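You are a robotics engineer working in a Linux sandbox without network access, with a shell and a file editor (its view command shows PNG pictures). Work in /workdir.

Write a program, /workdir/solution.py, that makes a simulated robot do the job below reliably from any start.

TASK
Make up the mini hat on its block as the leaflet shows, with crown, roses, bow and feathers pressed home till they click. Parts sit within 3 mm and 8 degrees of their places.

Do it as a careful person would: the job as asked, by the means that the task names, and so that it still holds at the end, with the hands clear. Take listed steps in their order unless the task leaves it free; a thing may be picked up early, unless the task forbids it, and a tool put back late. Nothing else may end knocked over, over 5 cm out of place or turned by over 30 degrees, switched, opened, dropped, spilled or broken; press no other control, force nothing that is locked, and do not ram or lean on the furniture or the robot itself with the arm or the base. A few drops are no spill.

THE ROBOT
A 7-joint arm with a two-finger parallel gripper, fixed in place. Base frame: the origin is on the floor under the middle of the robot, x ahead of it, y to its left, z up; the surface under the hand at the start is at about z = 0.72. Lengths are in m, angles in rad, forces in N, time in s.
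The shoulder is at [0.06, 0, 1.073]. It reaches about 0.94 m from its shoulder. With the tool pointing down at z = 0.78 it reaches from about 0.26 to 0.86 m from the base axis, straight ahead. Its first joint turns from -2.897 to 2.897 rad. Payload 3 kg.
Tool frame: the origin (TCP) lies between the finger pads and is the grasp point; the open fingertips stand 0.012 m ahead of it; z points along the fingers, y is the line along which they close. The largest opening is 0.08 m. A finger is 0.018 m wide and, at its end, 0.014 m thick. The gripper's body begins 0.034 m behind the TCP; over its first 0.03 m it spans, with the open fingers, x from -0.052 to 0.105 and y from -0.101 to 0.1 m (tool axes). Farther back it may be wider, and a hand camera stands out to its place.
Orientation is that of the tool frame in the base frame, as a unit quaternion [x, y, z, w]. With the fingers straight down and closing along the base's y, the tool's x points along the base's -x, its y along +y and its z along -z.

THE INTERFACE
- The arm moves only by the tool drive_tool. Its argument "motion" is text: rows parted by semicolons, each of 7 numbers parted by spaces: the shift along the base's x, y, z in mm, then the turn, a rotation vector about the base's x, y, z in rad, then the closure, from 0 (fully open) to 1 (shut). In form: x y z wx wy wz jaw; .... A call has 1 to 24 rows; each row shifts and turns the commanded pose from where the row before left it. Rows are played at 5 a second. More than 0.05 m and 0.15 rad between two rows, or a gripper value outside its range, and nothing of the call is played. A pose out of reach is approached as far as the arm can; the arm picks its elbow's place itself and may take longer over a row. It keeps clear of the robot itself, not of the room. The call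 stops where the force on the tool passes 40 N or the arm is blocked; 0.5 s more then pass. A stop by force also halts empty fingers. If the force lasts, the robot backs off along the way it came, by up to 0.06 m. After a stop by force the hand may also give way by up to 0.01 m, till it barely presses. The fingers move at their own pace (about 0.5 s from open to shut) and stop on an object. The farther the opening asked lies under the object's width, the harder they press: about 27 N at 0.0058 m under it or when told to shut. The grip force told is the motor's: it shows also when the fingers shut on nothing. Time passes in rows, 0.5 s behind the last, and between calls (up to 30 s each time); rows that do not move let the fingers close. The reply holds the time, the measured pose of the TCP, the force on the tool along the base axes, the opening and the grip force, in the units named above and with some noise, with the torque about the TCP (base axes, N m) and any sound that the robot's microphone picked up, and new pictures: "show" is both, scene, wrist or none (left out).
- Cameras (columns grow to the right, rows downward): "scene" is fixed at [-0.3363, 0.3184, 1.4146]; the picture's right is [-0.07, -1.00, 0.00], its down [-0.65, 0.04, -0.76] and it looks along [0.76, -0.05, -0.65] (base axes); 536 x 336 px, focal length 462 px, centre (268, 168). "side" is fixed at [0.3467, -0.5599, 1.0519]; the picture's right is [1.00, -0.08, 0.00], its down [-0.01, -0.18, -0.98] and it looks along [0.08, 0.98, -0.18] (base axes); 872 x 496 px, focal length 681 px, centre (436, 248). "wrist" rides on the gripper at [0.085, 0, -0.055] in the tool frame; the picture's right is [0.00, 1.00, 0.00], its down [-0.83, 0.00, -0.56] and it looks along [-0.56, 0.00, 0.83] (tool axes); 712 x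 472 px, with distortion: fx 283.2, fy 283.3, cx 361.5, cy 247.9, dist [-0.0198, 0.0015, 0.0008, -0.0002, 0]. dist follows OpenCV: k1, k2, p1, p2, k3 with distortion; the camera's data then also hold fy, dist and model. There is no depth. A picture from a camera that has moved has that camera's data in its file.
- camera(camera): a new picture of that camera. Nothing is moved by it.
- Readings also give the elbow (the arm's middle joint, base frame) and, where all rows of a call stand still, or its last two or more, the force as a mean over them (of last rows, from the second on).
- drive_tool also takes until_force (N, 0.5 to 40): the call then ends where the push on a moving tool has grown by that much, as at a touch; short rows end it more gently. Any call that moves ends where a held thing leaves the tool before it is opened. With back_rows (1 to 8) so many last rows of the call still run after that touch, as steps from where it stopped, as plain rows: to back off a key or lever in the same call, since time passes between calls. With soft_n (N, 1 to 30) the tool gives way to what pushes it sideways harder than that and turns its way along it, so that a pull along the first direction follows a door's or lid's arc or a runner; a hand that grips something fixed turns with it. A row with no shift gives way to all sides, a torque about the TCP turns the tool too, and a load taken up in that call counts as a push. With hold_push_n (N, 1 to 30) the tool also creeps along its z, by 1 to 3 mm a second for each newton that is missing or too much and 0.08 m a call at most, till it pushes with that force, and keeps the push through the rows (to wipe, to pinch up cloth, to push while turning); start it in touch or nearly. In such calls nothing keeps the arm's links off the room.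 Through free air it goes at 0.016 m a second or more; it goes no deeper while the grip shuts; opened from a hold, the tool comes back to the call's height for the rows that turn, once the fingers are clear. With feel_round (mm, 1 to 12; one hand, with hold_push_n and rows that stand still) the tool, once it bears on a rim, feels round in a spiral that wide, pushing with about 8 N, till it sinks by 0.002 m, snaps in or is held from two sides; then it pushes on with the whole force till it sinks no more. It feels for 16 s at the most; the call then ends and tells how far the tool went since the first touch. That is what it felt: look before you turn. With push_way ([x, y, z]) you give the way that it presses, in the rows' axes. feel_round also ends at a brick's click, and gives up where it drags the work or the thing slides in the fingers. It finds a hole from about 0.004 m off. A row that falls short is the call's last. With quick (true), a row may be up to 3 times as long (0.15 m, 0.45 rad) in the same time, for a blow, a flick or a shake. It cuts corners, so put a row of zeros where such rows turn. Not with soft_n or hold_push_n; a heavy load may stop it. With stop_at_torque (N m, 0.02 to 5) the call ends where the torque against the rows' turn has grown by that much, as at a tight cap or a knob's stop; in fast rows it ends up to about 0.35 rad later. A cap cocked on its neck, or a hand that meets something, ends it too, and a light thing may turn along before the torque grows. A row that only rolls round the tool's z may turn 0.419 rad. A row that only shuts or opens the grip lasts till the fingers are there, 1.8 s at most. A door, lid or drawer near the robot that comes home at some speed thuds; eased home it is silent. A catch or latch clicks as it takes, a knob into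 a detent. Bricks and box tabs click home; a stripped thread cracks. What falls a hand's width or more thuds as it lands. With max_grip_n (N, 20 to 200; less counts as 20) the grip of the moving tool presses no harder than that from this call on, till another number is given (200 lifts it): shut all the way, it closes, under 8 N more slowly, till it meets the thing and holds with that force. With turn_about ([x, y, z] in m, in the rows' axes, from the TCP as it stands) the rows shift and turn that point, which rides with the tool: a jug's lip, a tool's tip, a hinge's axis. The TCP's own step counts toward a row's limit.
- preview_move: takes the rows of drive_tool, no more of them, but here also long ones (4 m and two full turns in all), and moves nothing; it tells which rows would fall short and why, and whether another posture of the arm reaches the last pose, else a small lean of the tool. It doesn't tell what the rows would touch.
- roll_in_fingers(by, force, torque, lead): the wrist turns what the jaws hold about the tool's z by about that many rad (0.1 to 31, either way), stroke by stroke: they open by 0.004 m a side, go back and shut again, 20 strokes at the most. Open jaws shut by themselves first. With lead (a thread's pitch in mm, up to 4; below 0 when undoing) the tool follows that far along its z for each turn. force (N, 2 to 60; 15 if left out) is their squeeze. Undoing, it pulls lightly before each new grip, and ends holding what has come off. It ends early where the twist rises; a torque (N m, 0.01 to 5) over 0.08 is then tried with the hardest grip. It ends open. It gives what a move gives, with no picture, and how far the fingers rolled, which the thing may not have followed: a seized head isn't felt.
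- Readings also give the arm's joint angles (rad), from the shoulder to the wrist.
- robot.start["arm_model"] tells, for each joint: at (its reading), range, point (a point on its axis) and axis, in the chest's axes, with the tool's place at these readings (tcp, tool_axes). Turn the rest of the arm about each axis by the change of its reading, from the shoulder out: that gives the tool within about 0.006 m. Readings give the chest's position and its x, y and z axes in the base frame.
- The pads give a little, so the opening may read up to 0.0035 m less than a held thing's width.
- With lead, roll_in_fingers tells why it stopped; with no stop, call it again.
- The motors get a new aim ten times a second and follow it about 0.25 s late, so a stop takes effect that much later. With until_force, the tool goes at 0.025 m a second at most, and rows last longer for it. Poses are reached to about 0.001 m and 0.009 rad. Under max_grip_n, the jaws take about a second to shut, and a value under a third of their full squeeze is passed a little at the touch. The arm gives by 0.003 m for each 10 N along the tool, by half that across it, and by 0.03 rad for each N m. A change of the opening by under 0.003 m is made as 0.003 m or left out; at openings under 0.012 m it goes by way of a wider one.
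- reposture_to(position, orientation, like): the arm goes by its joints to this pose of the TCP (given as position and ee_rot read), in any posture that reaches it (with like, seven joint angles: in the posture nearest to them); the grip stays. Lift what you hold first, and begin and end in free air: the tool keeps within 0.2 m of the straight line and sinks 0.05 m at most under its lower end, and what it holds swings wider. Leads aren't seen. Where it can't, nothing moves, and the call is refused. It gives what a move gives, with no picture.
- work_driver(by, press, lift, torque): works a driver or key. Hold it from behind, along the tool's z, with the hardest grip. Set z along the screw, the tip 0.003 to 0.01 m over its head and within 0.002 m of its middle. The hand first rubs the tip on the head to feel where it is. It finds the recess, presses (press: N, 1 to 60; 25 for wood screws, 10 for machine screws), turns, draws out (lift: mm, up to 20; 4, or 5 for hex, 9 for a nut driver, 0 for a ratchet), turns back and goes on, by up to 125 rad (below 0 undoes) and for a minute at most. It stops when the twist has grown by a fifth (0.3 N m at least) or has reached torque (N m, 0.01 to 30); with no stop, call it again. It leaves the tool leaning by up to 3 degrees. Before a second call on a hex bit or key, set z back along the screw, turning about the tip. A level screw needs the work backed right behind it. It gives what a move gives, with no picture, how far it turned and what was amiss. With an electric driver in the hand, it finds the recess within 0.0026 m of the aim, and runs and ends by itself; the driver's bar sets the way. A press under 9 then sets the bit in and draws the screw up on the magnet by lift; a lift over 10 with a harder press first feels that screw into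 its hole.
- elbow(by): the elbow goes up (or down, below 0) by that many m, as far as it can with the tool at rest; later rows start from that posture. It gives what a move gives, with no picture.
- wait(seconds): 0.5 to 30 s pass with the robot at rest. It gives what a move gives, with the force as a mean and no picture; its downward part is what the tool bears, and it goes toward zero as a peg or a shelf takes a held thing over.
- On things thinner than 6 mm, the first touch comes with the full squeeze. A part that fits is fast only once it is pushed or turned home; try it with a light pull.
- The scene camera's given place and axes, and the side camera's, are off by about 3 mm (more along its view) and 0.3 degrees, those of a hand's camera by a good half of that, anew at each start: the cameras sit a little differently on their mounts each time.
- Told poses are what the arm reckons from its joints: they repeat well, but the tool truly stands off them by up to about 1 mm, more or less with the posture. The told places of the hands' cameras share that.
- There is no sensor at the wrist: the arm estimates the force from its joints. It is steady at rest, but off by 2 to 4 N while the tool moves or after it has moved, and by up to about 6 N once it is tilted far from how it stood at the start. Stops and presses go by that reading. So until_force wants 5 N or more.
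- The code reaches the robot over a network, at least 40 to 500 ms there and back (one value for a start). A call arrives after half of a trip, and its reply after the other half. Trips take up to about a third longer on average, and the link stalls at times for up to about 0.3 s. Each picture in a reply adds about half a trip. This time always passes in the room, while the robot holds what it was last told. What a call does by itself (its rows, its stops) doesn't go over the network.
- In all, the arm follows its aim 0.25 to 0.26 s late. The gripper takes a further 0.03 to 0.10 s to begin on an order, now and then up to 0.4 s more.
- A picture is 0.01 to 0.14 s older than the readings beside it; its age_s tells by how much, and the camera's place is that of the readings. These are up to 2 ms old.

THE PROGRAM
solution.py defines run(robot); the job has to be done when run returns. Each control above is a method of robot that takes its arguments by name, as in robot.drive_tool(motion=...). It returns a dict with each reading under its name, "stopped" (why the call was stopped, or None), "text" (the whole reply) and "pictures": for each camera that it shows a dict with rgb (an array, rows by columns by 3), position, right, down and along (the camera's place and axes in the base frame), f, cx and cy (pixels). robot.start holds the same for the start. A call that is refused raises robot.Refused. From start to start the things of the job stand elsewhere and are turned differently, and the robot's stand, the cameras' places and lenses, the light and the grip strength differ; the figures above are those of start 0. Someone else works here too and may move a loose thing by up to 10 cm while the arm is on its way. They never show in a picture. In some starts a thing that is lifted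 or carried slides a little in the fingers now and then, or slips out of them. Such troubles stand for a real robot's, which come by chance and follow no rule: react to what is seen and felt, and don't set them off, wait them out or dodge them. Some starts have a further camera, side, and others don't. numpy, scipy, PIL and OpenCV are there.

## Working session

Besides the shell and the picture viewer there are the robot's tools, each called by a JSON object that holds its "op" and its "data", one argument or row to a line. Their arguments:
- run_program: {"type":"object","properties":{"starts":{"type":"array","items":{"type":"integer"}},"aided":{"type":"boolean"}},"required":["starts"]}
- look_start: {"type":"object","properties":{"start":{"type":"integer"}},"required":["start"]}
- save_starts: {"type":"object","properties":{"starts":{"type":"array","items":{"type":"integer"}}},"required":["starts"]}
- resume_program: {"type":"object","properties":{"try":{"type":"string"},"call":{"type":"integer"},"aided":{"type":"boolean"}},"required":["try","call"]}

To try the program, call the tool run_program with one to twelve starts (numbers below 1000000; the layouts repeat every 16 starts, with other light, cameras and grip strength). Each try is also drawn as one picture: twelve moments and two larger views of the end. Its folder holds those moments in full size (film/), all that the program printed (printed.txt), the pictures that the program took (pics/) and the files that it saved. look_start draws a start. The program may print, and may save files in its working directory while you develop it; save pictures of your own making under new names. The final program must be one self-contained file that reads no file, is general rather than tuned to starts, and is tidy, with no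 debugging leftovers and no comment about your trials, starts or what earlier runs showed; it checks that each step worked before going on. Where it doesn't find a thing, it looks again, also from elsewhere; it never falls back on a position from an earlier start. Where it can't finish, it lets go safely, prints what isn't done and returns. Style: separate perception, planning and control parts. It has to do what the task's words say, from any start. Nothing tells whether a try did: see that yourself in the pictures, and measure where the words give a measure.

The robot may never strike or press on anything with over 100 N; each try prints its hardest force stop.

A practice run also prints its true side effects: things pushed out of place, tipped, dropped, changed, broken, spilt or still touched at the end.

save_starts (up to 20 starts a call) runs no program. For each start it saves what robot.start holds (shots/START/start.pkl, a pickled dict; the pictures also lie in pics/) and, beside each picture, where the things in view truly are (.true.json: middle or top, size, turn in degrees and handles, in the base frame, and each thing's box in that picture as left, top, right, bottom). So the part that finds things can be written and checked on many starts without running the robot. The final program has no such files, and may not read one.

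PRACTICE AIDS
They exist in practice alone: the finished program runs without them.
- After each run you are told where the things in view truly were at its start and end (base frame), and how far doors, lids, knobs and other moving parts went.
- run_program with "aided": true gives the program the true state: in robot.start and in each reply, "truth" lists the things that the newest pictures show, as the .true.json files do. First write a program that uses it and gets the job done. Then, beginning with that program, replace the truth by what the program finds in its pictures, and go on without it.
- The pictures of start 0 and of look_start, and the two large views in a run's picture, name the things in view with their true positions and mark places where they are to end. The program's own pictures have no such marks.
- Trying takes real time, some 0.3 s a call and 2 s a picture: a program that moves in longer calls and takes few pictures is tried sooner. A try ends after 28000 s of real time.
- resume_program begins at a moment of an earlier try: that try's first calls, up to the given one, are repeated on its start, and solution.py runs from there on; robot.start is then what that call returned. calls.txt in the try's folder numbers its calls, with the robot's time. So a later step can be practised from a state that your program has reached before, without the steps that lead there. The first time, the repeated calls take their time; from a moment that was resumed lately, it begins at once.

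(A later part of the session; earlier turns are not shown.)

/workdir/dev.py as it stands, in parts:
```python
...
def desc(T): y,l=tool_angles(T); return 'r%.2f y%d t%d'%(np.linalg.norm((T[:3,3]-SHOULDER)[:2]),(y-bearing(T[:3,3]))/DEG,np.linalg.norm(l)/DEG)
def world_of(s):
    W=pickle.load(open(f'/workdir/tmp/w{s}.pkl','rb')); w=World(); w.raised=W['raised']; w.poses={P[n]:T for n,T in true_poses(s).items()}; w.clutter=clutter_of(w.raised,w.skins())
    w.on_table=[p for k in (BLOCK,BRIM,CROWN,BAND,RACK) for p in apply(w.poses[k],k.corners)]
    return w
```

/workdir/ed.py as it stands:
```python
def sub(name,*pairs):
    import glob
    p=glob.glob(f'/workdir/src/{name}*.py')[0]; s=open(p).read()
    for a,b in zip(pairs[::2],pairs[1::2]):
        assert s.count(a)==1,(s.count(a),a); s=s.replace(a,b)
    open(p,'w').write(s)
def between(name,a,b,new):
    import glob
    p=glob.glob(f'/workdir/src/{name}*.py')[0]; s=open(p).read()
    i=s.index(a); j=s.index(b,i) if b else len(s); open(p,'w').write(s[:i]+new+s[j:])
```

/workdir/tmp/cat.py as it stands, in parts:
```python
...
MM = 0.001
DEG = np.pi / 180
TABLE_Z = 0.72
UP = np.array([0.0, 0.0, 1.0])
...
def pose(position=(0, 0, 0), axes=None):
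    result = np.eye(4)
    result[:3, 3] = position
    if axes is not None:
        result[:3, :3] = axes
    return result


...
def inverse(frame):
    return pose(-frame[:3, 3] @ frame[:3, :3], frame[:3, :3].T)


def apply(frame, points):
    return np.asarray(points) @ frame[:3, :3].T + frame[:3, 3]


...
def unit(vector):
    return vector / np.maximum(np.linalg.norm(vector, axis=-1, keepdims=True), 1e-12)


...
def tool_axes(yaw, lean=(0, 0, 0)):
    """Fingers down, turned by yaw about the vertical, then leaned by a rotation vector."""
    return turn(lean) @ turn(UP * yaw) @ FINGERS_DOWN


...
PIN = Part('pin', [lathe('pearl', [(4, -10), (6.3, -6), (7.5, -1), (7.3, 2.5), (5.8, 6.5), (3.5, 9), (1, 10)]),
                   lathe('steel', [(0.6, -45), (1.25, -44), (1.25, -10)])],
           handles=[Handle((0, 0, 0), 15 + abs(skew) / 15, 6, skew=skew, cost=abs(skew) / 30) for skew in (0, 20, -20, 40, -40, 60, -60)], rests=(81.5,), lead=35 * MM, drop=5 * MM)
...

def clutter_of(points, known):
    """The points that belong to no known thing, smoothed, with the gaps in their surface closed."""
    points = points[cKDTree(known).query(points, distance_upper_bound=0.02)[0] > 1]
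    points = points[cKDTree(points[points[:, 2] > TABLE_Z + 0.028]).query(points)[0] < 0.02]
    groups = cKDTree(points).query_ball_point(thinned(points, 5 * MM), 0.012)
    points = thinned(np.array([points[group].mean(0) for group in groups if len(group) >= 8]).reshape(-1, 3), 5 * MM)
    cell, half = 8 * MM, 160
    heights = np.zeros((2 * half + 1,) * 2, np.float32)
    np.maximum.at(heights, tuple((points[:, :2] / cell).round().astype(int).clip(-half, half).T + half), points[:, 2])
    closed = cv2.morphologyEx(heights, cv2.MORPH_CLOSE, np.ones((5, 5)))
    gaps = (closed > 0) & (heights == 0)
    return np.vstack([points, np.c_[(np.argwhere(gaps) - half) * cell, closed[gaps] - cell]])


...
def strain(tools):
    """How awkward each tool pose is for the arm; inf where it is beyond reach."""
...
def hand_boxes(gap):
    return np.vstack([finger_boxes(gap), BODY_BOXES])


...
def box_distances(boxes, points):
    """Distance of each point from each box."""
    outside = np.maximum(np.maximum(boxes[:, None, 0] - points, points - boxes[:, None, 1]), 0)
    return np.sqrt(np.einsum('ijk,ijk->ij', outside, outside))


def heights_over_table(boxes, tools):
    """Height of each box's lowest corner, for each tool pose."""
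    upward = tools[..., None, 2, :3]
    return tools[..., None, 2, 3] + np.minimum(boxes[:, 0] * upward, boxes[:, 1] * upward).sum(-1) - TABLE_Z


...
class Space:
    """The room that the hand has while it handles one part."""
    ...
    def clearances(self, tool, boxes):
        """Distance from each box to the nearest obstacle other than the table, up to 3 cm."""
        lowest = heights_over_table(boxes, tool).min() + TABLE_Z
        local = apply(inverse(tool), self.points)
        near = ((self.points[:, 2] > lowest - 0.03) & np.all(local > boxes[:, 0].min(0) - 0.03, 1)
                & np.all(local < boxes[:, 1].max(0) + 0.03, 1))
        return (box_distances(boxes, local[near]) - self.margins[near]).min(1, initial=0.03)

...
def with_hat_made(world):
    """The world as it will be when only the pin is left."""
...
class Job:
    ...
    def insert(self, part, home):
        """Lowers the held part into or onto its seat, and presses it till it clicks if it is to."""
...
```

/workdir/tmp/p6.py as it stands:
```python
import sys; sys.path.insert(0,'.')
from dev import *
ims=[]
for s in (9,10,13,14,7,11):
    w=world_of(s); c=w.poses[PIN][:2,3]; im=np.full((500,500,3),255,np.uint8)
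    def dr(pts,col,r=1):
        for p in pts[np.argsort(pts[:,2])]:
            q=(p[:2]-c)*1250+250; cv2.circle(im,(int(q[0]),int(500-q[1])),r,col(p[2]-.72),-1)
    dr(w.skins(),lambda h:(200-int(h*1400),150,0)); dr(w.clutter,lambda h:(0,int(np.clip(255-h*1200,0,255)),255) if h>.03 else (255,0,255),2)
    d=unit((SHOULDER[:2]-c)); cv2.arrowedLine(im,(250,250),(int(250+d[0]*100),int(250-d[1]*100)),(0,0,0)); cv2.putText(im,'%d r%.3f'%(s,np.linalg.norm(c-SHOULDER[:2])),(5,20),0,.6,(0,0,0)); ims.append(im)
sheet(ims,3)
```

View /workdir/tmp/a.png

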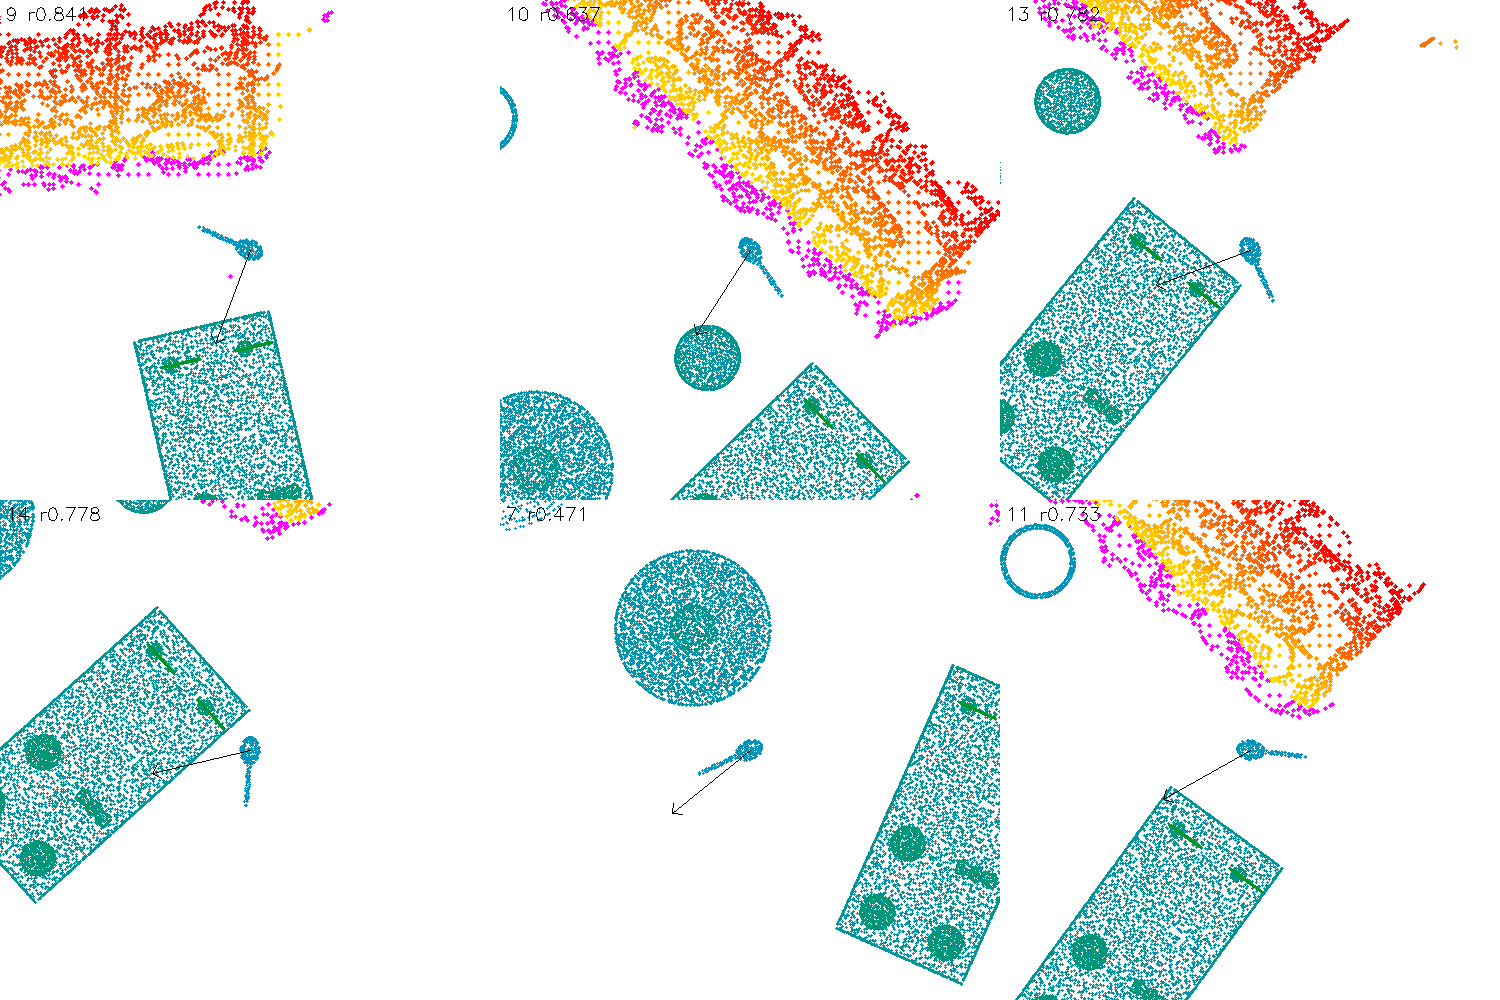

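```bash
cd /workdir && cat > tmp/e5.py <<'E'
import sys; sys.path.insert(0,'.')
from ed import *
sub('40','''def clutter_of(points, known):''','''def flattened(points):
    """The points, with those about the largest sloping plane (the leaflet) moved onto it."""
    tall, best = points[points[:, 2] > TABLE_Z + 0.05], []
    for first, second, third in np.random.default_rng(0).choice(tall, (300, 3)) if len(tall) else ():
        normal = unit(np.cross(second - first, third - first))
        if 0.3 < abs(normal[2]) < 0.9:
            best = max(best, tall[abs((tall - first) @ normal) < 4 * MM], key=len)
    if len(best) < 300:
        return points
    normal = np.linalg.svd(best - best.mean(0), full_matrices=False)[2][2]
    level, off = unit(np.cross(normal, UP)), (points - best.mean(0)) @ normal
    low, high = np.percentile(best @ level, (1, 99))
    onto = (abs(off) < 0.025) & (points @ level > low - 0.02) & (points @ level < high + 0.02)
    points = points - np.outer(off * onto, normal)
    return points[points[:, 2] > TABLE_Z]


def clutter_of(points, known):''',
'''    groups = cKDTree(points).query_ball_point(''','''    points = flattened(points)
    groups = cKDTree(points).query_ball_point(''')
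E
python tmp/e5.py; python tmp/p6.py; cat > tmp/p7.py <<'E'
import sys; sys.path.insert(0,'.')
from dev import *
from scipy.optimize import differential_evolution
for s in map(int,sys.argv[1].split(',')):
    w=with_hat_made(world_of(s)); sp=Space(w,PIN); T=w.poses[PIN]; c=T[:3,3]
    k=np.linalg.norm(sp.points-c,axis=1)<.3; sp.points=sp.points[k]; sp.margins=sp.margins[k]; own=apply(T,PIN.skin)
    pa=np.arctan2(T[1,2],T[0,2])
    for off in (0,25):
        def mk(x):
            A=tool_axes(pa+x[0],[x[1],x[2],0]); return pose(c-A@(x[3:6]*MM),A),.015+.012+2*abs(x[4])*MM
        def f(x,show=False):
            tool,gap=mk(x); B=hand_boxes(gap)
            if not np.isfinite(strain(tool)): return 100
            sk=abs(tool[:3,1]@T[:3,2])
            if sk>np.sin(62*DEG): return 100
            cl=np.minimum(sp.clearances(tool,B),heights_over_table(B,tool)); cl=np.minimum(cl,box_distances(B,apply(inverse(tool),own)).min(1)+np.array([1]*4+[9]*5)*MM)
            pen=(box_distances(B,apply(inverse(tool),sp.points))==0).sum() if cl.min()<=0 else 0
            if show: print(s,off,desc(tool),'skew %.0f'%(np.arcsin(sk)/DEG),x[3:].round(1),(cl*1000).round(1))
            return -(cl*1000+np.array([2]*4+[0]*5)).min()+pen*.01
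        r=differential_evolution(f,[(-3.2,3.2),(-.6,.6),(-.6,.6),(-3,3),(-off-.01,off+.01),(0,8)],maxiter=60,popsize=15,seed=1,polish=False,tol=0); f(r.x,True)
E
export OMP_NUM_THREADS=1; python tmp/p7.py 9,13 > tmp/o1.txt 2>&1 & python tmp/p7.py 10,14 > tmp/o2.txt 2>&1; wait; cat tmp/o1.txt tmp/o2.txt
```

```text
9 0 r0.84 y150 t16 skew 62 [-2.9  0.   8. ] [-0.4  4.4  1.  14.1  0.  15.8  1.5 30.  30. ]
9 25 r0.83 y144 t17 skew 56 [ -3.  -24.3   7.9] [ 5.1  0.6 -0.5 13.8  1.4 18.4  4.  30.  30. ]
13 0 r0.78 y44 t0 skew 49 [1.4 0.  8. ] [ 3.   7.4  3.  14.6  5.5 30.  30.  19.5 30. ]
13 25 r0.79 y48 t0 skew 44 [1.5 4.9 8. ] [ 3.   4.7  3.  21.6  5.5 30.  30.  19.5 30. ]
10 0 r0.64 y5 t10 skew 60 [ 3. -0.  8.] [ 1.9 14.1  1.9 12.   3.9 14.9 11.4 30.  30. ]
10 25 r0.64 y6 t5 skew 58 [  2.9 -24.7   8. ] [ 2.3 22.5  2.3  9.1  4.4 13.2 13.5 30.  30. ]
14 0 r0.78 y105 t0 skew 33 [0.2 0.  8. ] [ 3.   4.5  3.  14.5  5.5 30.  18.5 30.  30. ]
14 25 r0.79 y-73 t0 skew 34 [ -0.9 -11.1   8. ] [ 3.  23.5  3.   4.3  5.5 30.  30.  19.5 30. ]
```

```bash
cd /workdir && ls && wc -l src/* && cat mk.sh && cat src/z_trace.py
```

```text
__pycache__
base.py
brief.py
dev.py
dump.py
ed.py
geo.py
lg.sh
mk.sh
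mont.py
par.sh
pics
runs
sh.py
shots
solution.py
src
start0
tmp
  129 src/00_head.py
  159 src/10_models.py
  183 src/20_views.py
  118 src/30_fit.py
  278 src/40_search.py
  287 src/50_plan.py
  102 src/60_control.py
  298 src/70_job.py
   20 src/t_body.py
   34 src/t_dev.py
    9 src/t_hand.py
   18 src/t_phys1.py
   22 src/t_phys2.py
   18 src/t_phys3.py
   13 src/t_phys4.py
   22 src/t_pin5.py
   14 src/t_post.py
   21 src/t_reach.py
   23 src/t_reach2.py
    9 src/t_stuck.py
   21 src/t_survey.py
   80 src/z_trace.py
 1878 total
#!/bin/bash
cd /workdir; cat src/[0-9]*.py > solution.py; [ "$1" = clean ] || cat src/z_trace.py >> solution.py; python -m py_compile solution.py


# ---- development trace ----
import pickle as _pk, time as _tm, json as _js
_log = open('log.txt', 'w')
def _say(*a): print(*a, file=_log, flush=True)
def _p(T): return '[%.1f %.1f %.1f y%.1f t%.1f]' % (*T[:3, 3] * 1000, yaw_of(T) / DEG, tilt_of(T) / DEG)
def _t(T):
    y, l = tool_angles(T); return '[%.1f %.1f %.1f y%.0f l%.0f]' % (*T[:3, 3] * 1000, (y - bearing(T[:3, 3])) / DEG, np.linalg.norm(l) / DEG)
_state = dict(calls=0, views=0, job=None, depth=0)
class _Robot:
    def __init__(s, r): s._r = r; s.start = r.start; s.Refused = r.Refused
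    def __getattr__(s, name):
        f = getattr(s._r, name)
        def call(**k):
            _state['calls'] += 1
            try: r = f(**k)
            except s.Refused as e: _say('   REFUSED', name, str(e)[:200]); raise
            if name == 'preview_move':
                if 'would fall short' in r: _say('   #%d preview short: %s' % (_state['calls'], str(r['would fall short'])[:140]))
                return r
            ex = {a: b for a, b in r.items() if not a.startswith(('joints allow', 'stopped in', 'mean')) and a not in ('t', 'position', 'ee_rot', 'ft_force', 'ft_torque', 'finger_gap', 'finger_force', 'joint angles', 'elbow', 'chest position', 'chest axes', 'stopped', 'text', 'pictures', 'truth')}
            st = r.get('stopped') or ''
            _say('   #%d %.0fs' % (_state['calls'], r['t']), _t(pose(r['position'], Rotation.from_quat(r['ee_rot']).as_matrix())), 'F', r['ft_force'], 'g%.1f' % (r['finger_gap'] * 1000), 'q%.2f' % r['joint angles'][2], name if name != 'drive_tool' else '',
                 {a: b for a, b in k.items() if a not in ('motion', 'position', 'orientation', 'like')} or '', 'UF' if 'as much as was asked' in st else 'STOP ' + st[:150] if st else '', str(ex)[:250] if ex else '')
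            if r.get('pictures'): _state['truth'] = r.get('truth')
            return r
        return call
_NAMES = dict(block='hat block', rack='trimmings block', brim='brim', crown='crown', band='band', pin='hatpin', bow='bow')
def _truth(part, T):
    key = _NAMES.get(part.name, part.name.split()[-1]); c = apply(T, part.middle)
    L = [t for t in _state.get('truth') or [] if key in t['name']]
    if not L: return ''
    t = min(L, key=lambda t: np.linalg.norm(t['centre'] - c)); e = (c - t['centre']) * 1000
    return 'err(%.1f %.1f %.1f) true y%.0f t%.0f' % (*e, t['yaw'], t['tilt'])
def _wrap(cls, name, show=None):
    f = getattr(cls, name)
    def g(s, *a, **k):
        if not show: _say('>', name, *[x.name for x in a if isinstance(x, Part)])
        t0 = _tm.process_time(); r = f(s, *a, **k)
        if show: _say(' ', name, show(s, r, *a, **k), '(%.1fs)' % (_tm.process_time() - t0))
        return r
    setattr(cls, name, g)
for _n in ('survey', 'find', 'take', 'release', 'set_down', 'stage', 'mount', 'line_up', 'insert', 'withdraw'): _wrap(Job, _n)
_wrap(Job, 'plan', lambda s, r, part, goals, seating: r and '%s cost %.1f h%s grip %s at %s to %s' % (part.name, r.cost, (r.handle.middle * 1000).round(), (apply(inverse(r.grip), r.handle.middle) * 1000).round(), _t(s.world.poses[part] @ r.grip), _t(r.goal @ r.grip)))
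_wrap(World, 'search', lambda s, r, part, *a: '%s %s m%.2f' % (part.name, _p(r.pose), r.merit()))
_fit, _fits = fit, []
def fit(*a, **k):
    r = _fit(*a, **k); _fits[:] = _fits[-1:] + [r]; return r
def _m(f): return 'm%.2f(s%.2f c%.2f n%d)' % (f.merit(), f.support, f.colour, f.seen)
_wrap(Job, 'find_hole', lambda s, r, *a: str((r * 1000).round(1)))
_wrap(World, 'confirm', lambda s, r, part, *a: '%s %s %s %s %s' % (part.name, r, _p(_fits[-1].pose), _m(_fits[-1]), _truth(part, _fits[-1].pose)))
_wrap(World, 'confirm_seated', lambda s, r, part, goal, *a: '%s %s %s off %s %s %s' % (part.name, r, _p(_fits[-1].pose), ((_fits[-1].pose - goal)[:3, 3] * 1000).round(1), _m(_fits[-1]), _truth(part, _fits[-1].pose)))
_held_pose = held_pose
def held_pose(part, in_hand, handle, view):
    r = _held_pose(part, in_hand, handle, view)
    _say('  held', part.name, *['%s d%s r%s;' % (_m(f), (apply(inverse(view.tool) @ f.pose, handle.middle) - apply(in_hand, handle.middle)).round(4) * 1000, (rotvec((inverse(view.tool) @ f.pose)[:3, :3] @ in_hand[:3, :3].T) / DEG).round(1)) for f in _fits], _truth(part, view.tool @ r))
    return r
_view = Arm.view
def _logged_view(s):
    v = _view(s); j = _state['job']; _state['views'] += 1
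    d = dict(picture=s.reply['pictures']['wrist'], gap=s.gap, mount=s.lens.mount, white=s.lens.white, call=_state['calls'], truth=_state.get('truth'),
             poses={p.name: T for p, T in j.world.poses.items()}, seated=[p.name for p in j.world.seated], held=j.held and j.held.name, in_hand=j.in_hand,
             handle=j.held and [h is j.handle for h in j.held.handles].index(True))
    d['picture'] = dict(d['picture'], rgb=cv2.imencode('.png', d['picture']['rgb'])[1])
    _pk.dump(d, open('v%03d.pkl' % _state['calls'], 'wb'))
    return v
Arm.view = _logged_view
_init = Job.__init__
def _logged_init(s, robot): _init(s, robot); _state['job'] = s
Job.__init__ = _logged_init
_run = run
def run(robot):
    import builtins, traceback
    globals()['print'] = lambda *a, **k: builtins.print(*a, **k) if k else (builtins.print(*a), _say('!!', *a))
    try: _run(_Robot(robot))
    except Exception: _say(traceback.format_exc()); raise
    finally:
        j = _state['job']; _pk.dump(dict(raised=j.world.raised, clutter=j.world.clutter, poses={p.name: T for p, T in j.world.poses.items()}), open('world.pkl', 'wb'))
        _say('END cpu %.0fs views %d calls %d' % (_tm.process_time(), _state['views'], _state['calls']))
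```

```bash
cd /workdir && cat src/00*.py src/10*.py
```

```text
"""Makes up the mini hat on its block, in the order of the leaflet.

Sections: poses and part models, perception, planning, control, the job.
Lengths are in m, angles in rad, poses are 4x4 matrices in the base frame.
"""
import copy
from contextlib import suppress
from dataclasses import dataclass, field

import cv2
import numpy as np
from scipy.ndimage import gaussian_filter1d, minimum_filter1d
from scipy.spatial import ConvexHull, cKDTree
from scipy.spatial.transform import Rotation

MM = 0.001
DEG = np.pi / 180
TABLE_Z = 0.72
UP = np.array([0.0, 0.0, 1.0])
SHOULDER = np.array([0.06, 0.0, 1.073])
FINGERS_DOWN = np.diag([-1.0, 1.0, -1.0])


class Trouble(Exception):
    """A step did not work out."""


class Missed(Trouble):
    """The held part has not gone into its place."""


class Hopeless(Exception):
    """Trying again would not help."""


# ======================================================================================
# Poses
# ======================================================================================

def turn(vector):
    return Rotation.from_rotvec(vector).as_matrix()


def rotvec(matrix):
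    return Rotation.from_matrix(matrix).as_rotvec()


def pose(position=(0, 0, 0), axes=None):
    result = np.eye(4)
    result[:3, 3] = position
    if axes is not None:
        result[:3, :3] = axes
    return result


def upright(position, yaw=0.0):
    return pose(position, turn(UP * yaw))


def inverse(frame):
    return pose(-frame[:3, 3] @ frame[:3, :3], frame[:3, :3].T)


def apply(frame, points):
    return np.asarray(points) @ frame[:3, :3].T + frame[:3, 3]


def shifted(frame, shift):
    return pose(frame[:3, 3] + shift, frame[:3, :3])


def unit(vector):
    return vector / np.maximum(np.linalg.norm(vector, axis=-1, keepdims=True), 1e-12)


def heading(angle):
    return np.array([np.cos(angle), np.sin(angle), 0.0])


def wrap(angle, low=-np.pi):
    return (angle - low) % (2 * np.pi) + low


def swing(start, end):
    """Rotation vector of the shortest turn from one direction to another."""
    normal = np.cross(start, end)
    return unit(normal) * np.arctan2(np.linalg.norm(normal), start @ end)


def near(frame, other, distance, angle):
    return (np.linalg.norm((frame - other)[:3, 3]) < distance
            and np.linalg.norm(rotvec(frame[:3, :3] @ other[:3, :3].T)) < angle)


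def yaw_of(frame):
    axes = turn(swing(frame[:3, 2], UP)) @ frame[:3, :3]
    return np.arctan2(axes[1, 0], axes[0, 0])


def tilt_of(frame):
    return np.arccos(np.clip(frame[2, 2], -1, 1))


def bearing(point):
    """Direction from the shoulder to a point, seen from above."""
    return np.arctan2(point[1] - SHOULDER[1], point[0] - SHOULDER[0])


def tool_axes(yaw, lean=(0, 0, 0)):
    """Fingers down, turned by yaw about the vertical, then leaned by a rotation vector."""
    return turn(lean) @ turn(UP * yaw) @ FINGERS_DOWN


def tool_angles(tool):
    """Inverse of tool_axes; the yaw is unwrapped to the range that the last joint covers."""
    lean = swing(-UP, tool[:3, 2])
    axes = turn(-lean) @ tool[:3, :3] @ FINGERS_DOWN
    outward = bearing(tool[:3, 3])
    return outward + wrap(np.arctan2(axes[1, 0], axes[0, 0]) - outward, -2.355), lean


def glide(start, end, step, turn_step=0.135):
    """Tool poses after start up to end: a straight line that turns the way the wrist can."""
    (yaw0, lean0), (yaw1, lean1) = tool_angles(start), tool_angles(end)
    shift = end[:3, 3] - start[:3, 3]
    angle = np.hypot(yaw1 - yaw0, np.linalg.norm(lean1 - lean0))
    count = int(max(1, np.ceil(np.linalg.norm(shift) / step), np.ceil(angle / turn_step)))
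    return [pose(start[:3, 3] + shift * s, tool_axes(yaw0 + (yaw1 - yaw0) * s, lean0 + (lean1 - lean0) * s))
            for s in np.arange(1, count + 1) / count]


# ======================================================================================
# Shapes of the parts and of the hand (given in mm, kept in m)
# ======================================================================================

class Piece:
    """A convex solid of one colour."""

    def __init__(self, colour, corners):
        self.colour = colour
        self.corners = np.array(corners, float) * MM
        self.hull = ConvexHull(self.corners)
        self.planes = np.unique(self.hull.equations.round(6), axis=0)
        self.middle = self.corners.mean(0)
        self.radius = np.linalg.norm(self.corners - self.middle, axis=1).max()

    def entry(self, eye, ends, grow=0.0):
        """Share of the way from eye to each end at which the ray enters; inf where it misses."""
        result = np.full(len(ends), np.inf)
        near = np.linalg.norm(np.cross(unit(ends - eye), self.middle - eye), axis=1) < self.radius + 2 * grow
        height = self.planes[:, :3] @ eye + self.planes[:, 3] - grow
        rate = (ends[near] - eye) @ self.planes[:, :3].T + 1e-15
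        crossing = -height / rate
        enter = np.where(rate < 0, crossing, 0).max(1)
        result[near] = np.where(enter < np.where(rate > 0, crossing, np.inf).min(1), enter, np.inf)
        return result

    def skin(self, spacing):
        """Points spread over the surface."""
        faces = self.corners[self.hull.simplices]
        areas = np.linalg.norm(np.cross(faces[:, 1] - faces[:, 0], faces[:, 2] - faces[:, 0]), axis=1) / 2
        faces = np.repeat(faces, np.ceil(5 * areas / spacing ** 2).astype(int), axis=0)
        weights = np.random.default_rng(0).dirichlet((1, 1, 1), len(faces))
        return np.vstack([self.corners, np.einsum('ij,ijk->ik', weights, faces)])


@dataclass
class Handle:
    """A place where the fingers can close on a part."""
    middle: tuple
    width: float
    step: int = 15      # degrees between the closing lines that it offers; 180 on flat faces
    skew: int = 0       # for a part that lies on its side: degrees by which the closing line is off square to it
    cost: float = 0.0

    def __post_init__(self):
        self.middle, self.width = np.array(self.middle) * MM, self.width * MM


@dataclass(eq=False)
class Part:
    name: str
    pieces: list
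    rings: list = field(default_factory=list)   # circles on top faces: x, y, z, radius
    handles: list = field(default_factory=list)
    rests: tuple = (0,)                         # ways of lying on the table: lean of z in degrees
    rest_axis: tuple = (0, 1, 0)                # the axis that it leans about
    period: float = 0.0                         # turn about z that leaves it unchanged; 0 if round
    lead: float = 0.0                           # how far it travels into or onto its seat
    drop: float = 0.0                           # how much of that it slides by its own weight
    clicks: bool = False

    def __post_init__(self):
        self.corners = np.vstack([piece.corners for piece in self.pieces])
        self.middle = (self.corners.min(0) + self.corners.max(0)) / 2
        self.radius = np.linalg.norm(self.corners - self.middle, axis=1).max()
        spacing = 2.5 * MM if self.radius < 0.06 else 4 * MM
        self.skin = thinned(np.vstack([piece.skin(spacing) for piece in self.pieces]), spacing)


def thinned(points, spacing):
    """The first point of each cell of a grid."""
    return points[np.unique(np.floor(points / spacing), axis=0, return_index=True)[1]]


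def circle(x, y, z, radius, count):
    angles = np.arange(count) * 2 * np.pi / count
    return np.c_[x + radius * np.cos(angles), y + radius * np.sin(angles), np.full(count, z)]


def lathe(colour, profile, x=0.0, y=0.0):
    sides = int(np.clip(8 * np.sqrt(max(radius for radius, _ in profile)), 12, 72))
    return Piece(colour, np.vstack([circle(x, y, z, radius, sides) for radius, z in profile]))


def box(colour, xs, ys, zs):
    return Piece(colour, [(x, y, z) for x in xs for y in ys for z in zs])


def tube(colour, inner, outer, height, count=24):
    angles = np.arange(count + 1) * 2 * np.pi / count
    return [Piece(colour, [heading(a) * r + UP * z for a in ends for r in (inner, outer) for z in (0, height)])
            for ends in zip(angles, angles[1:])]


def stem():
    return lathe('green', [(1.2, -9), (1.8, -8), (1.8, 0)])


def make_rose(colour):
    bloom = lathe(colour, [(8.5, 3.5), (12.6, 7), (13.7, 14), (11.3, 16.8), (4.5, 19)])
    return Part(colour + ' rose', [bloom, lathe('green', [(4.5, 0), (5, 3.5)]), stem()],
                handles=[Handle((0, 0, 11), 27)], rests=(), lead=9 * MM, clicks=True)


def make_bow():
    sections = [(4, 2.9, 4.8, 12.4), (14, 5.5, 2.5, 16.6), (16.4, 4, 4.5, 15.5)]
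    wings = [Piece('blue', [(side * x, y, z) for x, half, *zs in sections for y in (-half, half) for z in zs])
             for side in (-1, 1)]
    knot = lathe('blue', [(4, 0), (5.6, 3), (5.6, 13), (4, 16.3)])
    return Part('bow', [knot, *wings, stem()], handles=[Handle((0, 0, 9), 12, 180)], rests=(), period=np.pi, lead=9 * MM, clicks=True)


def make_feather(name):
    blades = [[(-2.5, 16), (2.2, 16), (-6.5, 30), (6.5, 30), (-8.2, 48), (13.6, 48)],
              [(-8.2, 48), (13.6, 48), (-6.3, 64), (20, 64), (0.7, 73), (22.8, 73), (8.7, 78), (21, 78), (16.5, 79.3)]]
    vane = [Piece('vane', [(x, y, z) for x, z in blade for y in (-0.2, 0.2)]) for blade in blades]
    ferrule = lathe('brass', [(5.5, 0), (5.5, 11.5), (5.2, 14.3), (3, 16.2)])
    return Part(name, [ferrule, *vane, stem()], handles=[Handle((3, 0, 52), 3, 180), Handle((5, 0, 62), 3, 180, cost=0.4)],
                rests=(), period=2 * np.pi, lead=9 * MM, clicks=True)


SOCKETS = {name: heading(angle * DEG)[:2] * 52 for name, angle in (
    ('red rose', 195), ('pink rose', 245), ('yellow rose', 295), ('bow', 345),
    ('left feather', 145), ('right feather', 35))}
RACK_HOLES = [(x, y, 44) for x in (-30, 30) for y in (-90, -30, 30, 90)]

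BLOCK = Part('block', [lathe('brown', [(62, 20.7), (62, 28)]), lathe('black', [(61.5, 0), (61.5, 8.4)]),
                       lathe('brown', [(17.5, 28), (17.5, 49), (12.5, 58)])], rings=[(0, 0, 58.1, 3.28)])
RACK = Part('rack', [box('wood', (-55, 55), (-115, 115), (0, 44))], period=np.pi)
BRIM = Part('brim', [lathe('straw', [(75.3, 3.4), (75.3, 3.6)]), lathe('any', [(80, 0), (80, 3.4)]),
                     lathe('straw', [(22, 3.5), (22, 15), (20.5, 18.4)]),
                     *[lathe('green', [(5.45, 3.5), (5.45, 14.3)], *at) for at in SOCKETS.values()]],
            rings=[(0, 0, 18.4, 18.1), *[(*at, 14.3, 2.37) for at in SOCKETS.values()]],
            handles=[Handle((0, 0, 11), 44), *[Handle((*at, 11.5), 11, cost=1.5) for at in SOCKETS.values()]], period=2 * np.pi, lead=30 * MM)
CROWN = Part('crown', [lathe('straw', [(25.5, 0), (25.5, 42.2), (22.2, 46)])],
             rings=[(0, 0, 46.1, 4.5), (0, 0, 46.1, 2.0)], handles=[Handle((0, 0, 30), 51)], lead=26.5 * MM, clicks=True)
BAND = Part('band', tube('purple', 26.65, 29.3, 13.3), handles=[Handle((0, 0, 7), 58.5)], lead=45 * MM)
PIN = Part('pin', [lathe('pearl', [(4, -10), (6.3, -6), (7.5, -1), (7.3, 2.5), (5.8, 6.5), (3.5, 9), (1, 10)]),
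                   lathe('steel', [(0.6, -45), (1.25, -44), (1.25, -10)])],
           handles=[Handle((0, 0, 0), 15 + abs(skew) / 15, 6, skew=skew, cost=abs(skew) / 30) for skew in (0, 20, -20, 40, -40, 60, -60)], rests=(81.5,), lead=35 * MM, drop=5 * MM)
ROSES = [make_rose(colour) for colour in ('red', 'pink', 'yellow')]
BOW = make_bow()
FEATHERS = [make_feather(name) for name in ('left feather', 'right feather')]
TRIMMINGS = [*ROSES, BOW, *FEATHERS]


def finger_boxes(gap):
    """Lowest and highest corners of the boxes round both fingers, in tool axes."""
    inner = gap / 2 / MM
    right = [((-9.5, inner, -8), (9.5, inner + 15.5, 12.5)), ((-11, inner + 1, -34), (11, inner + 27, -8))]
    left = [((low[0], -high[1], low[2]), (high[0], -low[1], high[2])) for low, high in right]
    return np.array(right + left) * MM


BODY_BOXES = np.array([((-22, -102, -60), (22, 102, -34)), ((-29, -104, -130), (29, 104, -60)),
                       ((-52, -22, -100), (-22, 22, -47)), ((22, -17, -110), (108, 17, -48)),
                       ((-60, -60, -290), (60, 60, -110))]) * MM
```

```bash
cd /workdir && cat src/20*.py src/30*.py
```

```text
# ======================================================================================
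# Perception: pictures of the hand camera
# ======================================================================================

CAMERA_PITCH = np.arctan2(85, 125)
CAMERA_MOUNT = pose((0.085, 0, -0.055), turn((0, -CAMERA_PITCH, 0)) @ turn(UP * np.pi / 2))

# Hue in the plane of log(R/G) and log(B/G) with its tolerance, least and greatest saturation.
COLOURS = {
    'brown': (-42, 10, 0.25, 0.75), 'straw': (-71, 8, 0.25, 0.8), 'wood': (-61, 6, 0.3, 1.1),
    'purple': (68, 16, 0.25, 1.3), 'blue': (128, 14, 0.3, 1.8), 'green': (-125, 20, 0.25, 1.3),
    'red': (0, 12, 0.55, 1.8), 'pink': (17, 16, 0.25, 0.62), 'yellow': (-80, 8, 0.55, 1.8),
    'brass': (-67, 7, 0.75, 2.2)}


@dataclass
class Lens:
    """What is peculiar to the hand camera: where it truly sits, and its colour cast."""
    mount: np.ndarray
    white: np.ndarray


class View:
    def __init__(self, picture, gap, lens):
        self.rgb, self.gap, self.lens = picture['rgb'], gap, lens
        axes = Rotation.from_matrix(np.array([picture[k] for k in ('right', 'down', 'along')]).T).as_matrix()
        self.tool = pose(picture['position'], axes) @ inverse(CAMERA_MOUNT)
        self.focal = np.array([picture['f'], picture.get('fy', picture['f'])])
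        self.centre = np.array([picture['cx'], picture['cy']]) - 0.5
        self.distortion = picture.get('dist', np.zeros(5))
        self.image = self.rgb.astype(np.float32)
        self.maps = {}

    @property
    def camera(self):
        return self.tool @ self.lens.mount

    def project(self, points):
        """Pixels of points; those behind the camera or far out of its field go off the picture."""
        local = apply(inverse(self.camera), points)
        depth = np.maximum(local[..., 2], 1e-4)
        x, y = np.clip(local[..., 0] / depth, -2, 2), np.clip(local[..., 1] / depth, -2, 2)
        k1, k2, p1, p2, k3 = self.distortion
        r = x * x + y * y
        gain = 1 + r * (k1 + r * (k2 + r * k3))
        bent = [x * gain + 2 * p1 * x * y + p2 * (r + 2 * x * x), y * gain + p1 * (r + 2 * y * y) + 2 * p2 * x * y]
        return np.stack(bent, -1) * self.focal + self.centre

    def pixel_rates(self, points, directions):
        """Pixels that each point moves along a direction of the picture, per m along the base axes."""
        camera = self.camera
        local = apply(inverse(camera), points)
        slope = np.sum(directions * local[:, :2], 1) / local[:, 2]
        return np.c_[directions, -slope] @ camera[:3, :3].T * (self.focal[0] / local[:, 2:])

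    def free(self):
        """1 where the picture shows something else than the fingers."""
        if 'free' not in self.maps:
            mask = np.ones(self.rgb.shape[:2], np.uint8)
            for low, high in finger_boxes(self.gap):
                corners = np.array(np.meshgrid(*zip(low - MM * np.array([1, 0, 0]), high))).reshape(3, -1).T
                self.blank(mask, apply(self.tool, corners))
            mask[int(self.project(apply(self.tool, (0.032, 0, -0.034)))[1]):] = 0
            mask[:2] = mask[-2:] = mask[:, :2] = mask[:, -2:] = 0
            self.maps['free'] = cv2.erode(mask, np.ones((3, 3))).astype(np.float32)
        return self.maps['free']

    def uncovered(self, things):
        """1 where the picture shows neither the fingers nor one of the things."""
        mask = self.free().copy()
        for part, frame in things:
            for piece in part.pieces:
                self.blank(mask, apply(frame, piece.corners))
        return mask

    def blank(self, mask, corners):
        cv2.fillConvexPoly(mask, cv2.convexHull(self.project(corners).round().astype(np.int32)), 0)

    def likeness(self, colour, pixels):
        """How well each of a table of pixels has that colour, from 0 to 1."""
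        if colour not in self.maps:
            light = np.log(cv2.GaussianBlur(self.image, (0, 0), 0.9) + 4)
            tint = light[..., ::2] - light[..., 1:2] - self.lens.white.astype(np.float32)
            saturation = np.hypot(tint[..., 0], tint[..., 1])
            if colour in COLOURS:
                hue, tolerance, least, most = COLOURS[colour]
                off = wrap(np.arctan2(tint[..., 1], tint[..., 0]) - hue * DEG) / (tolerance * DEG)
                excess = np.log((saturation + 1e-6) / np.clip(saturation, least, most)) / 0.2
                result = np.exp(-0.5 * (off ** 4 / 2 + excess ** 2))
            else:
                result = np.exp(-0.5 * (saturation / 0.2) ** 4)
            if colour == 'pearl':
                # On the grey table it stands out by being lighter; elsewhere by having no colour.
                grey, weight = (cv2.blur(layer, (45, 45)) for layer in (light[..., 1] * result, result))
                lighter = np.maximum(light[..., 1] - grey / (weight + 1e-6), 0)
                result *= np.minimum((lighter + np.maximum(0.4 - cv2.blur(result, (91, 91)), 0)) / 0.2, 1)
            self.maps[colour] = (result * 255).astype(np.uint8)
        return sample(self.maps[colour], pixels) / 255


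def sample(image, pixels):
    """Values of a picture at a table of pixels; 0 outside of it."""
    return cv2.remap(image, pixels.astype(np.float32), None, cv2.INTER_LINEAR)


def edge_profiles(view, pixels, normals, reach):
    """Steps along the normals through the pixels, and the change of colour per pixel at each step."""
    steps = np.arange(-reach - 2, reach + 2.01, 0.5)
    line = pixels[:, None] + normals[:, None] * steps[:, None]
    along = normals[:, None, ::-1] * (1, -1)
    colours = sum(sample(view.image, line + along * k) for k in (-1, 0, 1)) / 3
    change = 2 * gaussian_filter1d(colours, 1.3, axis=1, order=1)
    change /= colours.mean((1, 2), keepdims=True) + 15
    clear = minimum_filter1d(sample(view.free(), line), 5, axis=1)
    return steps[4:-4], change[:, 4:-4], clear[:, 4:-4]


def nearest_edges(steps, strength, reach):
    """Place and strength of the most likely edge of each profile."""
    inner = strength[:, 1:-1]
    peaks = inner * (inner >= strength[:, :-2]) * (inner > strength[:, 2:])
    best = np.argmax(np.sqrt(peaks) * np.exp(-0.5 * (steps[1:-1] / (0.7 * reach)) ** 2), axis=1)
    rows = np.arange(len(best))
    before, peak, after = (strength[rows, best + k] for k in range(3))
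    fraction = np.clip(0.5 * (before - after) / np.minimum(before - 2 * peak + after, -1e-9), -1, 1)
    return steps[best + 1] + 0.5 * fraction, peaks[rows, best]


def calibrate(picture, gap):
    """The camera's colour cast from the light fingers, and its true place from the dark pads' edges."""
    lens = Lens(CAMERA_MOUNT.copy(), np.zeros(2))
    view = View(picture, gap, lens)
    shanks = np.array([[(11, side * (gap / 2 / MM + 16 + k), -20 - k) for k in range(-4, 5)] for side in (-1, 1)])
    light = np.log(sample(cv2.blur(view.image, (5, 5)), view.project(apply(view.tool, shanks * MM))) + 4)
    lens.white = np.median(light[..., ::2] - light[..., 1:2], axis=(0, 1)) + (0.02, 0.03)

    corners = np.array([(7.83, 3.85, 10.29), (7.83, 9.85, 10.29), (10.22, 8.74, -4.98),
                        (-6.8, 7.52, -6.65), (-6.8, 2.52, -6.65)]) * MM + (0, gap / 2, 0)
    points, outward = [], []
    for side in (-1, 1):
        chain = apply(view.tool, corners * (1, side, 1))
        for start, end in zip(chain, chain[1:]):
            points.append(start + (end - start) * np.linspace(0.2, 0.8, 10)[:, None])
            across = unit(np.diff(view.project([start, end]), axis=0))[:, ::-1] * (side, -side)
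            outward.append(np.repeat(across, 10, axis=0))
    points, outward = np.vstack(points), np.vstack(outward)
    view.maps['free'] = np.ones(view.rgb.shape[:2], np.float32)
    for reach in (20, 8, 3, 2):
        steps, change, _ = edge_profiles(view, view.project(points), outward, reach)
        strength = np.maximum(change.sum(2), 0)
        rates = -view.pixel_rates(points, outward) @ view.tool[:3, :3]
        if reach > 3:
            shift = best_guess(steps, np.sqrt(strength), rates, np.full(3, reach * 0.13 * MM))
        else:
            shift = robust_step(rates, *nearest_edges(steps, strength, reach), np.full(3, 5 * MM), np.zeros(3))
        lens.mount[:3, 3] += shift
    return lens


def best_guess(steps, evidence, rates, spread):
    """Of many random small moves, the one that brings the most outline points onto edges."""
    evidence = gaussian_filter1d(evidence, max(1.5, len(steps) / 30), axis=1)
    evidence[:, [0, -1]] = evidence.mean() / 2
    generator, best = np.random.default_rng(0), np.zeros(len(spread))
    for scale in (1, 0.4, 0.15):
        moves = np.vstack([best, best + generator.normal(size=(400, len(spread))) * spread * scale])
        index = np.clip((moves @ rates.T - steps[0]) * 2 + 0.5, 0, len(steps) - 1).astype(int)
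        merit = evidence[np.arange(len(rates)), index].mean(1)
        best = moves[np.argmax(merit * (1 - 0.015 * np.sum((moves / (spread + 1e-12)) ** 2, axis=1)))]
    return best


def robust_step(rates, offsets, strength, spread, gone):
    """Least-squares move onto the edges found, held back by what is known of the pose."""
    trust = strength / (strength + 0.04) * min(1, 60 / len(rates))
    scaled, move = rates * spread, np.zeros(len(spread))
    for width in (2, 1, 0.6, 0.6):
        weights = trust / (1 + ((scaled @ move - offsets) / width) ** 2) ** 2
        normal = (scaled.T * weights) @ scaled + np.eye(len(spread))
        move = np.linalg.solve(normal, scaled.T @ (weights * offsets) - gone / (spread + 1e-12))
    return move * spread


# ======================================================================================
# Perception: fitting a part's outline to pictures
# ======================================================================================

@dataclass
class Fit:
    pose: np.ndarray
    support: float = 0.0    # share of the outline that lies on edges
    colour: float = 0.0     # how well the colours within the outline agree
    seen: int = 0           # outline points in sight

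    def merit(self):
        return self.support * np.sqrt(self.colour) * min(1, self.seen / 25)


def spread(x=0.0, y=0.0, z=0.0, about_x=0.0, about_y=0.0, about_z=0.0):
    """How far a pose may be off, from mm and degrees."""
    return np.array([x * MM, y * MM, z * MM, about_x * DEG, about_y * DEG, about_z * DEG])


def trace(points, pixels):
    """Evenly spaced points of a closed line, and its outward normals in the picture."""
    sides = np.roll(pixels, -1, axis=0) - pixels
    ends = np.cumsum(np.linalg.norm(sides, axis=1))
    count = int(np.clip(ends[-1] / 3, 8, 90))
    at = (np.arange(count) + 0.5) * ends[-1] / count
    index = np.minimum(np.searchsorted(ends, at), len(ends) - 1)
    back = ((ends[index] - at) / np.maximum(np.linalg.norm(sides[index], axis=1), 1e-9))[:, None]
    clockwise = np.sign(np.sum(pixels[:, 0] * sides[:, 1] - pixels[:, 1] * sides[:, 0]))
    return (points[index] * back + points[(index + 1) % len(points)] * (1 - back),
            unit(sides[index, ::-1] * (1, -1)) * clockwise)


def outline(part, frame, view, others=()):
    """Visible outline of a part: points in the base frame, normals and colours ('' for rings)."""
    eye = apply(inverse(frame), view.camera[:3, 3])
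    lines = []
    for piece in part.pieces:
        pixels = view.project(apply(frame, piece.corners))
        rim = cv2.convexHull(pixels.astype(np.float32), returnPoints=False)[:, 0]
        lines.append((*trace(piece.corners[rim], pixels[rim]), piece.colour))
    for ring in part.rings:
        points = circle(*ring, 96) * MM
        if eye[2] > points[0, 2]:
            lines.append((*trace(points, view.project(apply(frame, points))), ''))
    points = apply(frame, np.vstack([line[0] for line in lines]))
    normals = np.vstack([line[1] for line in lines])
    colours = np.concatenate([[line[2]] * len(line[0]) for line in lines])

    rates = view.pixel_rates(points, normals)
    beside = points + (colours != '')[:, None] * rates / np.maximum(np.sum(rates ** 2, 1, keepdims=True), 1)
    beside = apply(inverse(frame), beside)
    front = 1 - 0.7 * MM / np.linalg.norm(beside - eye, axis=1)
    shown = sample(view.free(), view.project(points)[None])[0] > 0.99
    for piece in part.pieces:
        entry = piece.entry(eye, beside)
        shown &= (entry > front) & (np.isinf(entry) | (colours != piece.colour))
    for other, other_frame in others:
        eye, ends = apply(inverse(other_frame), view.camera[:3, 3]), apply(inverse(other_frame), points)
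        if np.linalg.norm(np.cross(unit(ends - eye), other.middle - eye), axis=1).min() < other.radius + MM:
            for piece in other.pieces:
                shown &= piece.entry(eye, ends, 0.5 * MM) > front - 0.005
    return points[shown], normals[shown], colours[shown]


def colour_profiles(view, pixels, normals, colours, steps):
    """Likeness to the outline's colour just inside and just outside of each step."""
    inside, outside = np.ones((2, len(pixels), len(steps)))
    for colour in set(colours) - {'', 'any'}:
        rows = colours == colour
        for result, offset in ((inside, -1.5), (outside, 2.5)):
            line = pixels[rows, None] + normals[rows, None] * (steps + offset)[:, None]
            result[rows] = view.likeness(colour, line)
    return inside, outside


def fit(part, start, views, doubt, others=(), axes=np.eye(3), pivot=None):
    """The pose near start at which the part's outline best matches the views.

    doubt is the spread of the shifts along and the turns about the given axes through the pivot.
    """
    pivot = part.middle if pivot is None else pivot
    frame, gone, result = start, np.zeros(6), Fit(start)
    for reach in (None, 3, 2, 1.5):
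        centre = apply(frame, pivot)
        lines = [(view, *outline(part, frame, view, others)) for view in views]
        lines = [line for line in lines if len(line[1]) > 2]
        if not lines:
            return Fit(start)
        rates = []
        for view, points, normals, _ in lines:
            shifts = view.pixel_rates(points, normals)
            rates.append(np.c_[shifts @ axes, np.cross(points - centre, shifts) @ axes])
        rates = np.vstack(rates)
        wide = reach or int(np.clip(2.5 * np.linalg.norm(rates * doubt, axis=1).mean() + 3, 4, 45))
        profiles = []
        for view, points, normals, colours in lines:
            pixels = view.project(points)
            steps, change, clear = edge_profiles(view, pixels, normals, wide)
            profiles.append([np.linalg.norm(change, axis=2) * (clear > 0.5),
                             *colour_profiles(view, pixels, normals, colours, steps)])
        strength, inside, outside = np.concatenate(profiles, axis=1)
        if reach is None:
            evidence = strength / (strength + 0.08) * (0.25 + inside * (1 - 0.6 * outside))
            move = best_guess(steps, evidence, rates, doubt)
        else:
            offsets, peaks = nearest_edges(steps, strength * (0.5 + 0.5 * inside), reach)
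            move = robust_step(rates, offsets, peaks, doubt, gone)
            on_edge = np.exp(-0.5 * ((rates @ move - offsets) / 0.8) ** 2) * peaks ** 2 / (peaks ** 2 + 0.025 ** 2)
            coloured = ~np.isin(np.concatenate([line[3] for line in lines]), ('', 'any'))
            result = Fit(start, on_edge.mean(), np.sum(inside[coloured, len(steps) // 2 - 1]) / max(coloured.sum(), 1),
                         len(rates))
        gone = gone + move
        frame = pose(centre + axes @ move[:3], turn(axes @ move[3:])) @ pose(-centre) @ frame
    result.pose = frame
    return result
```

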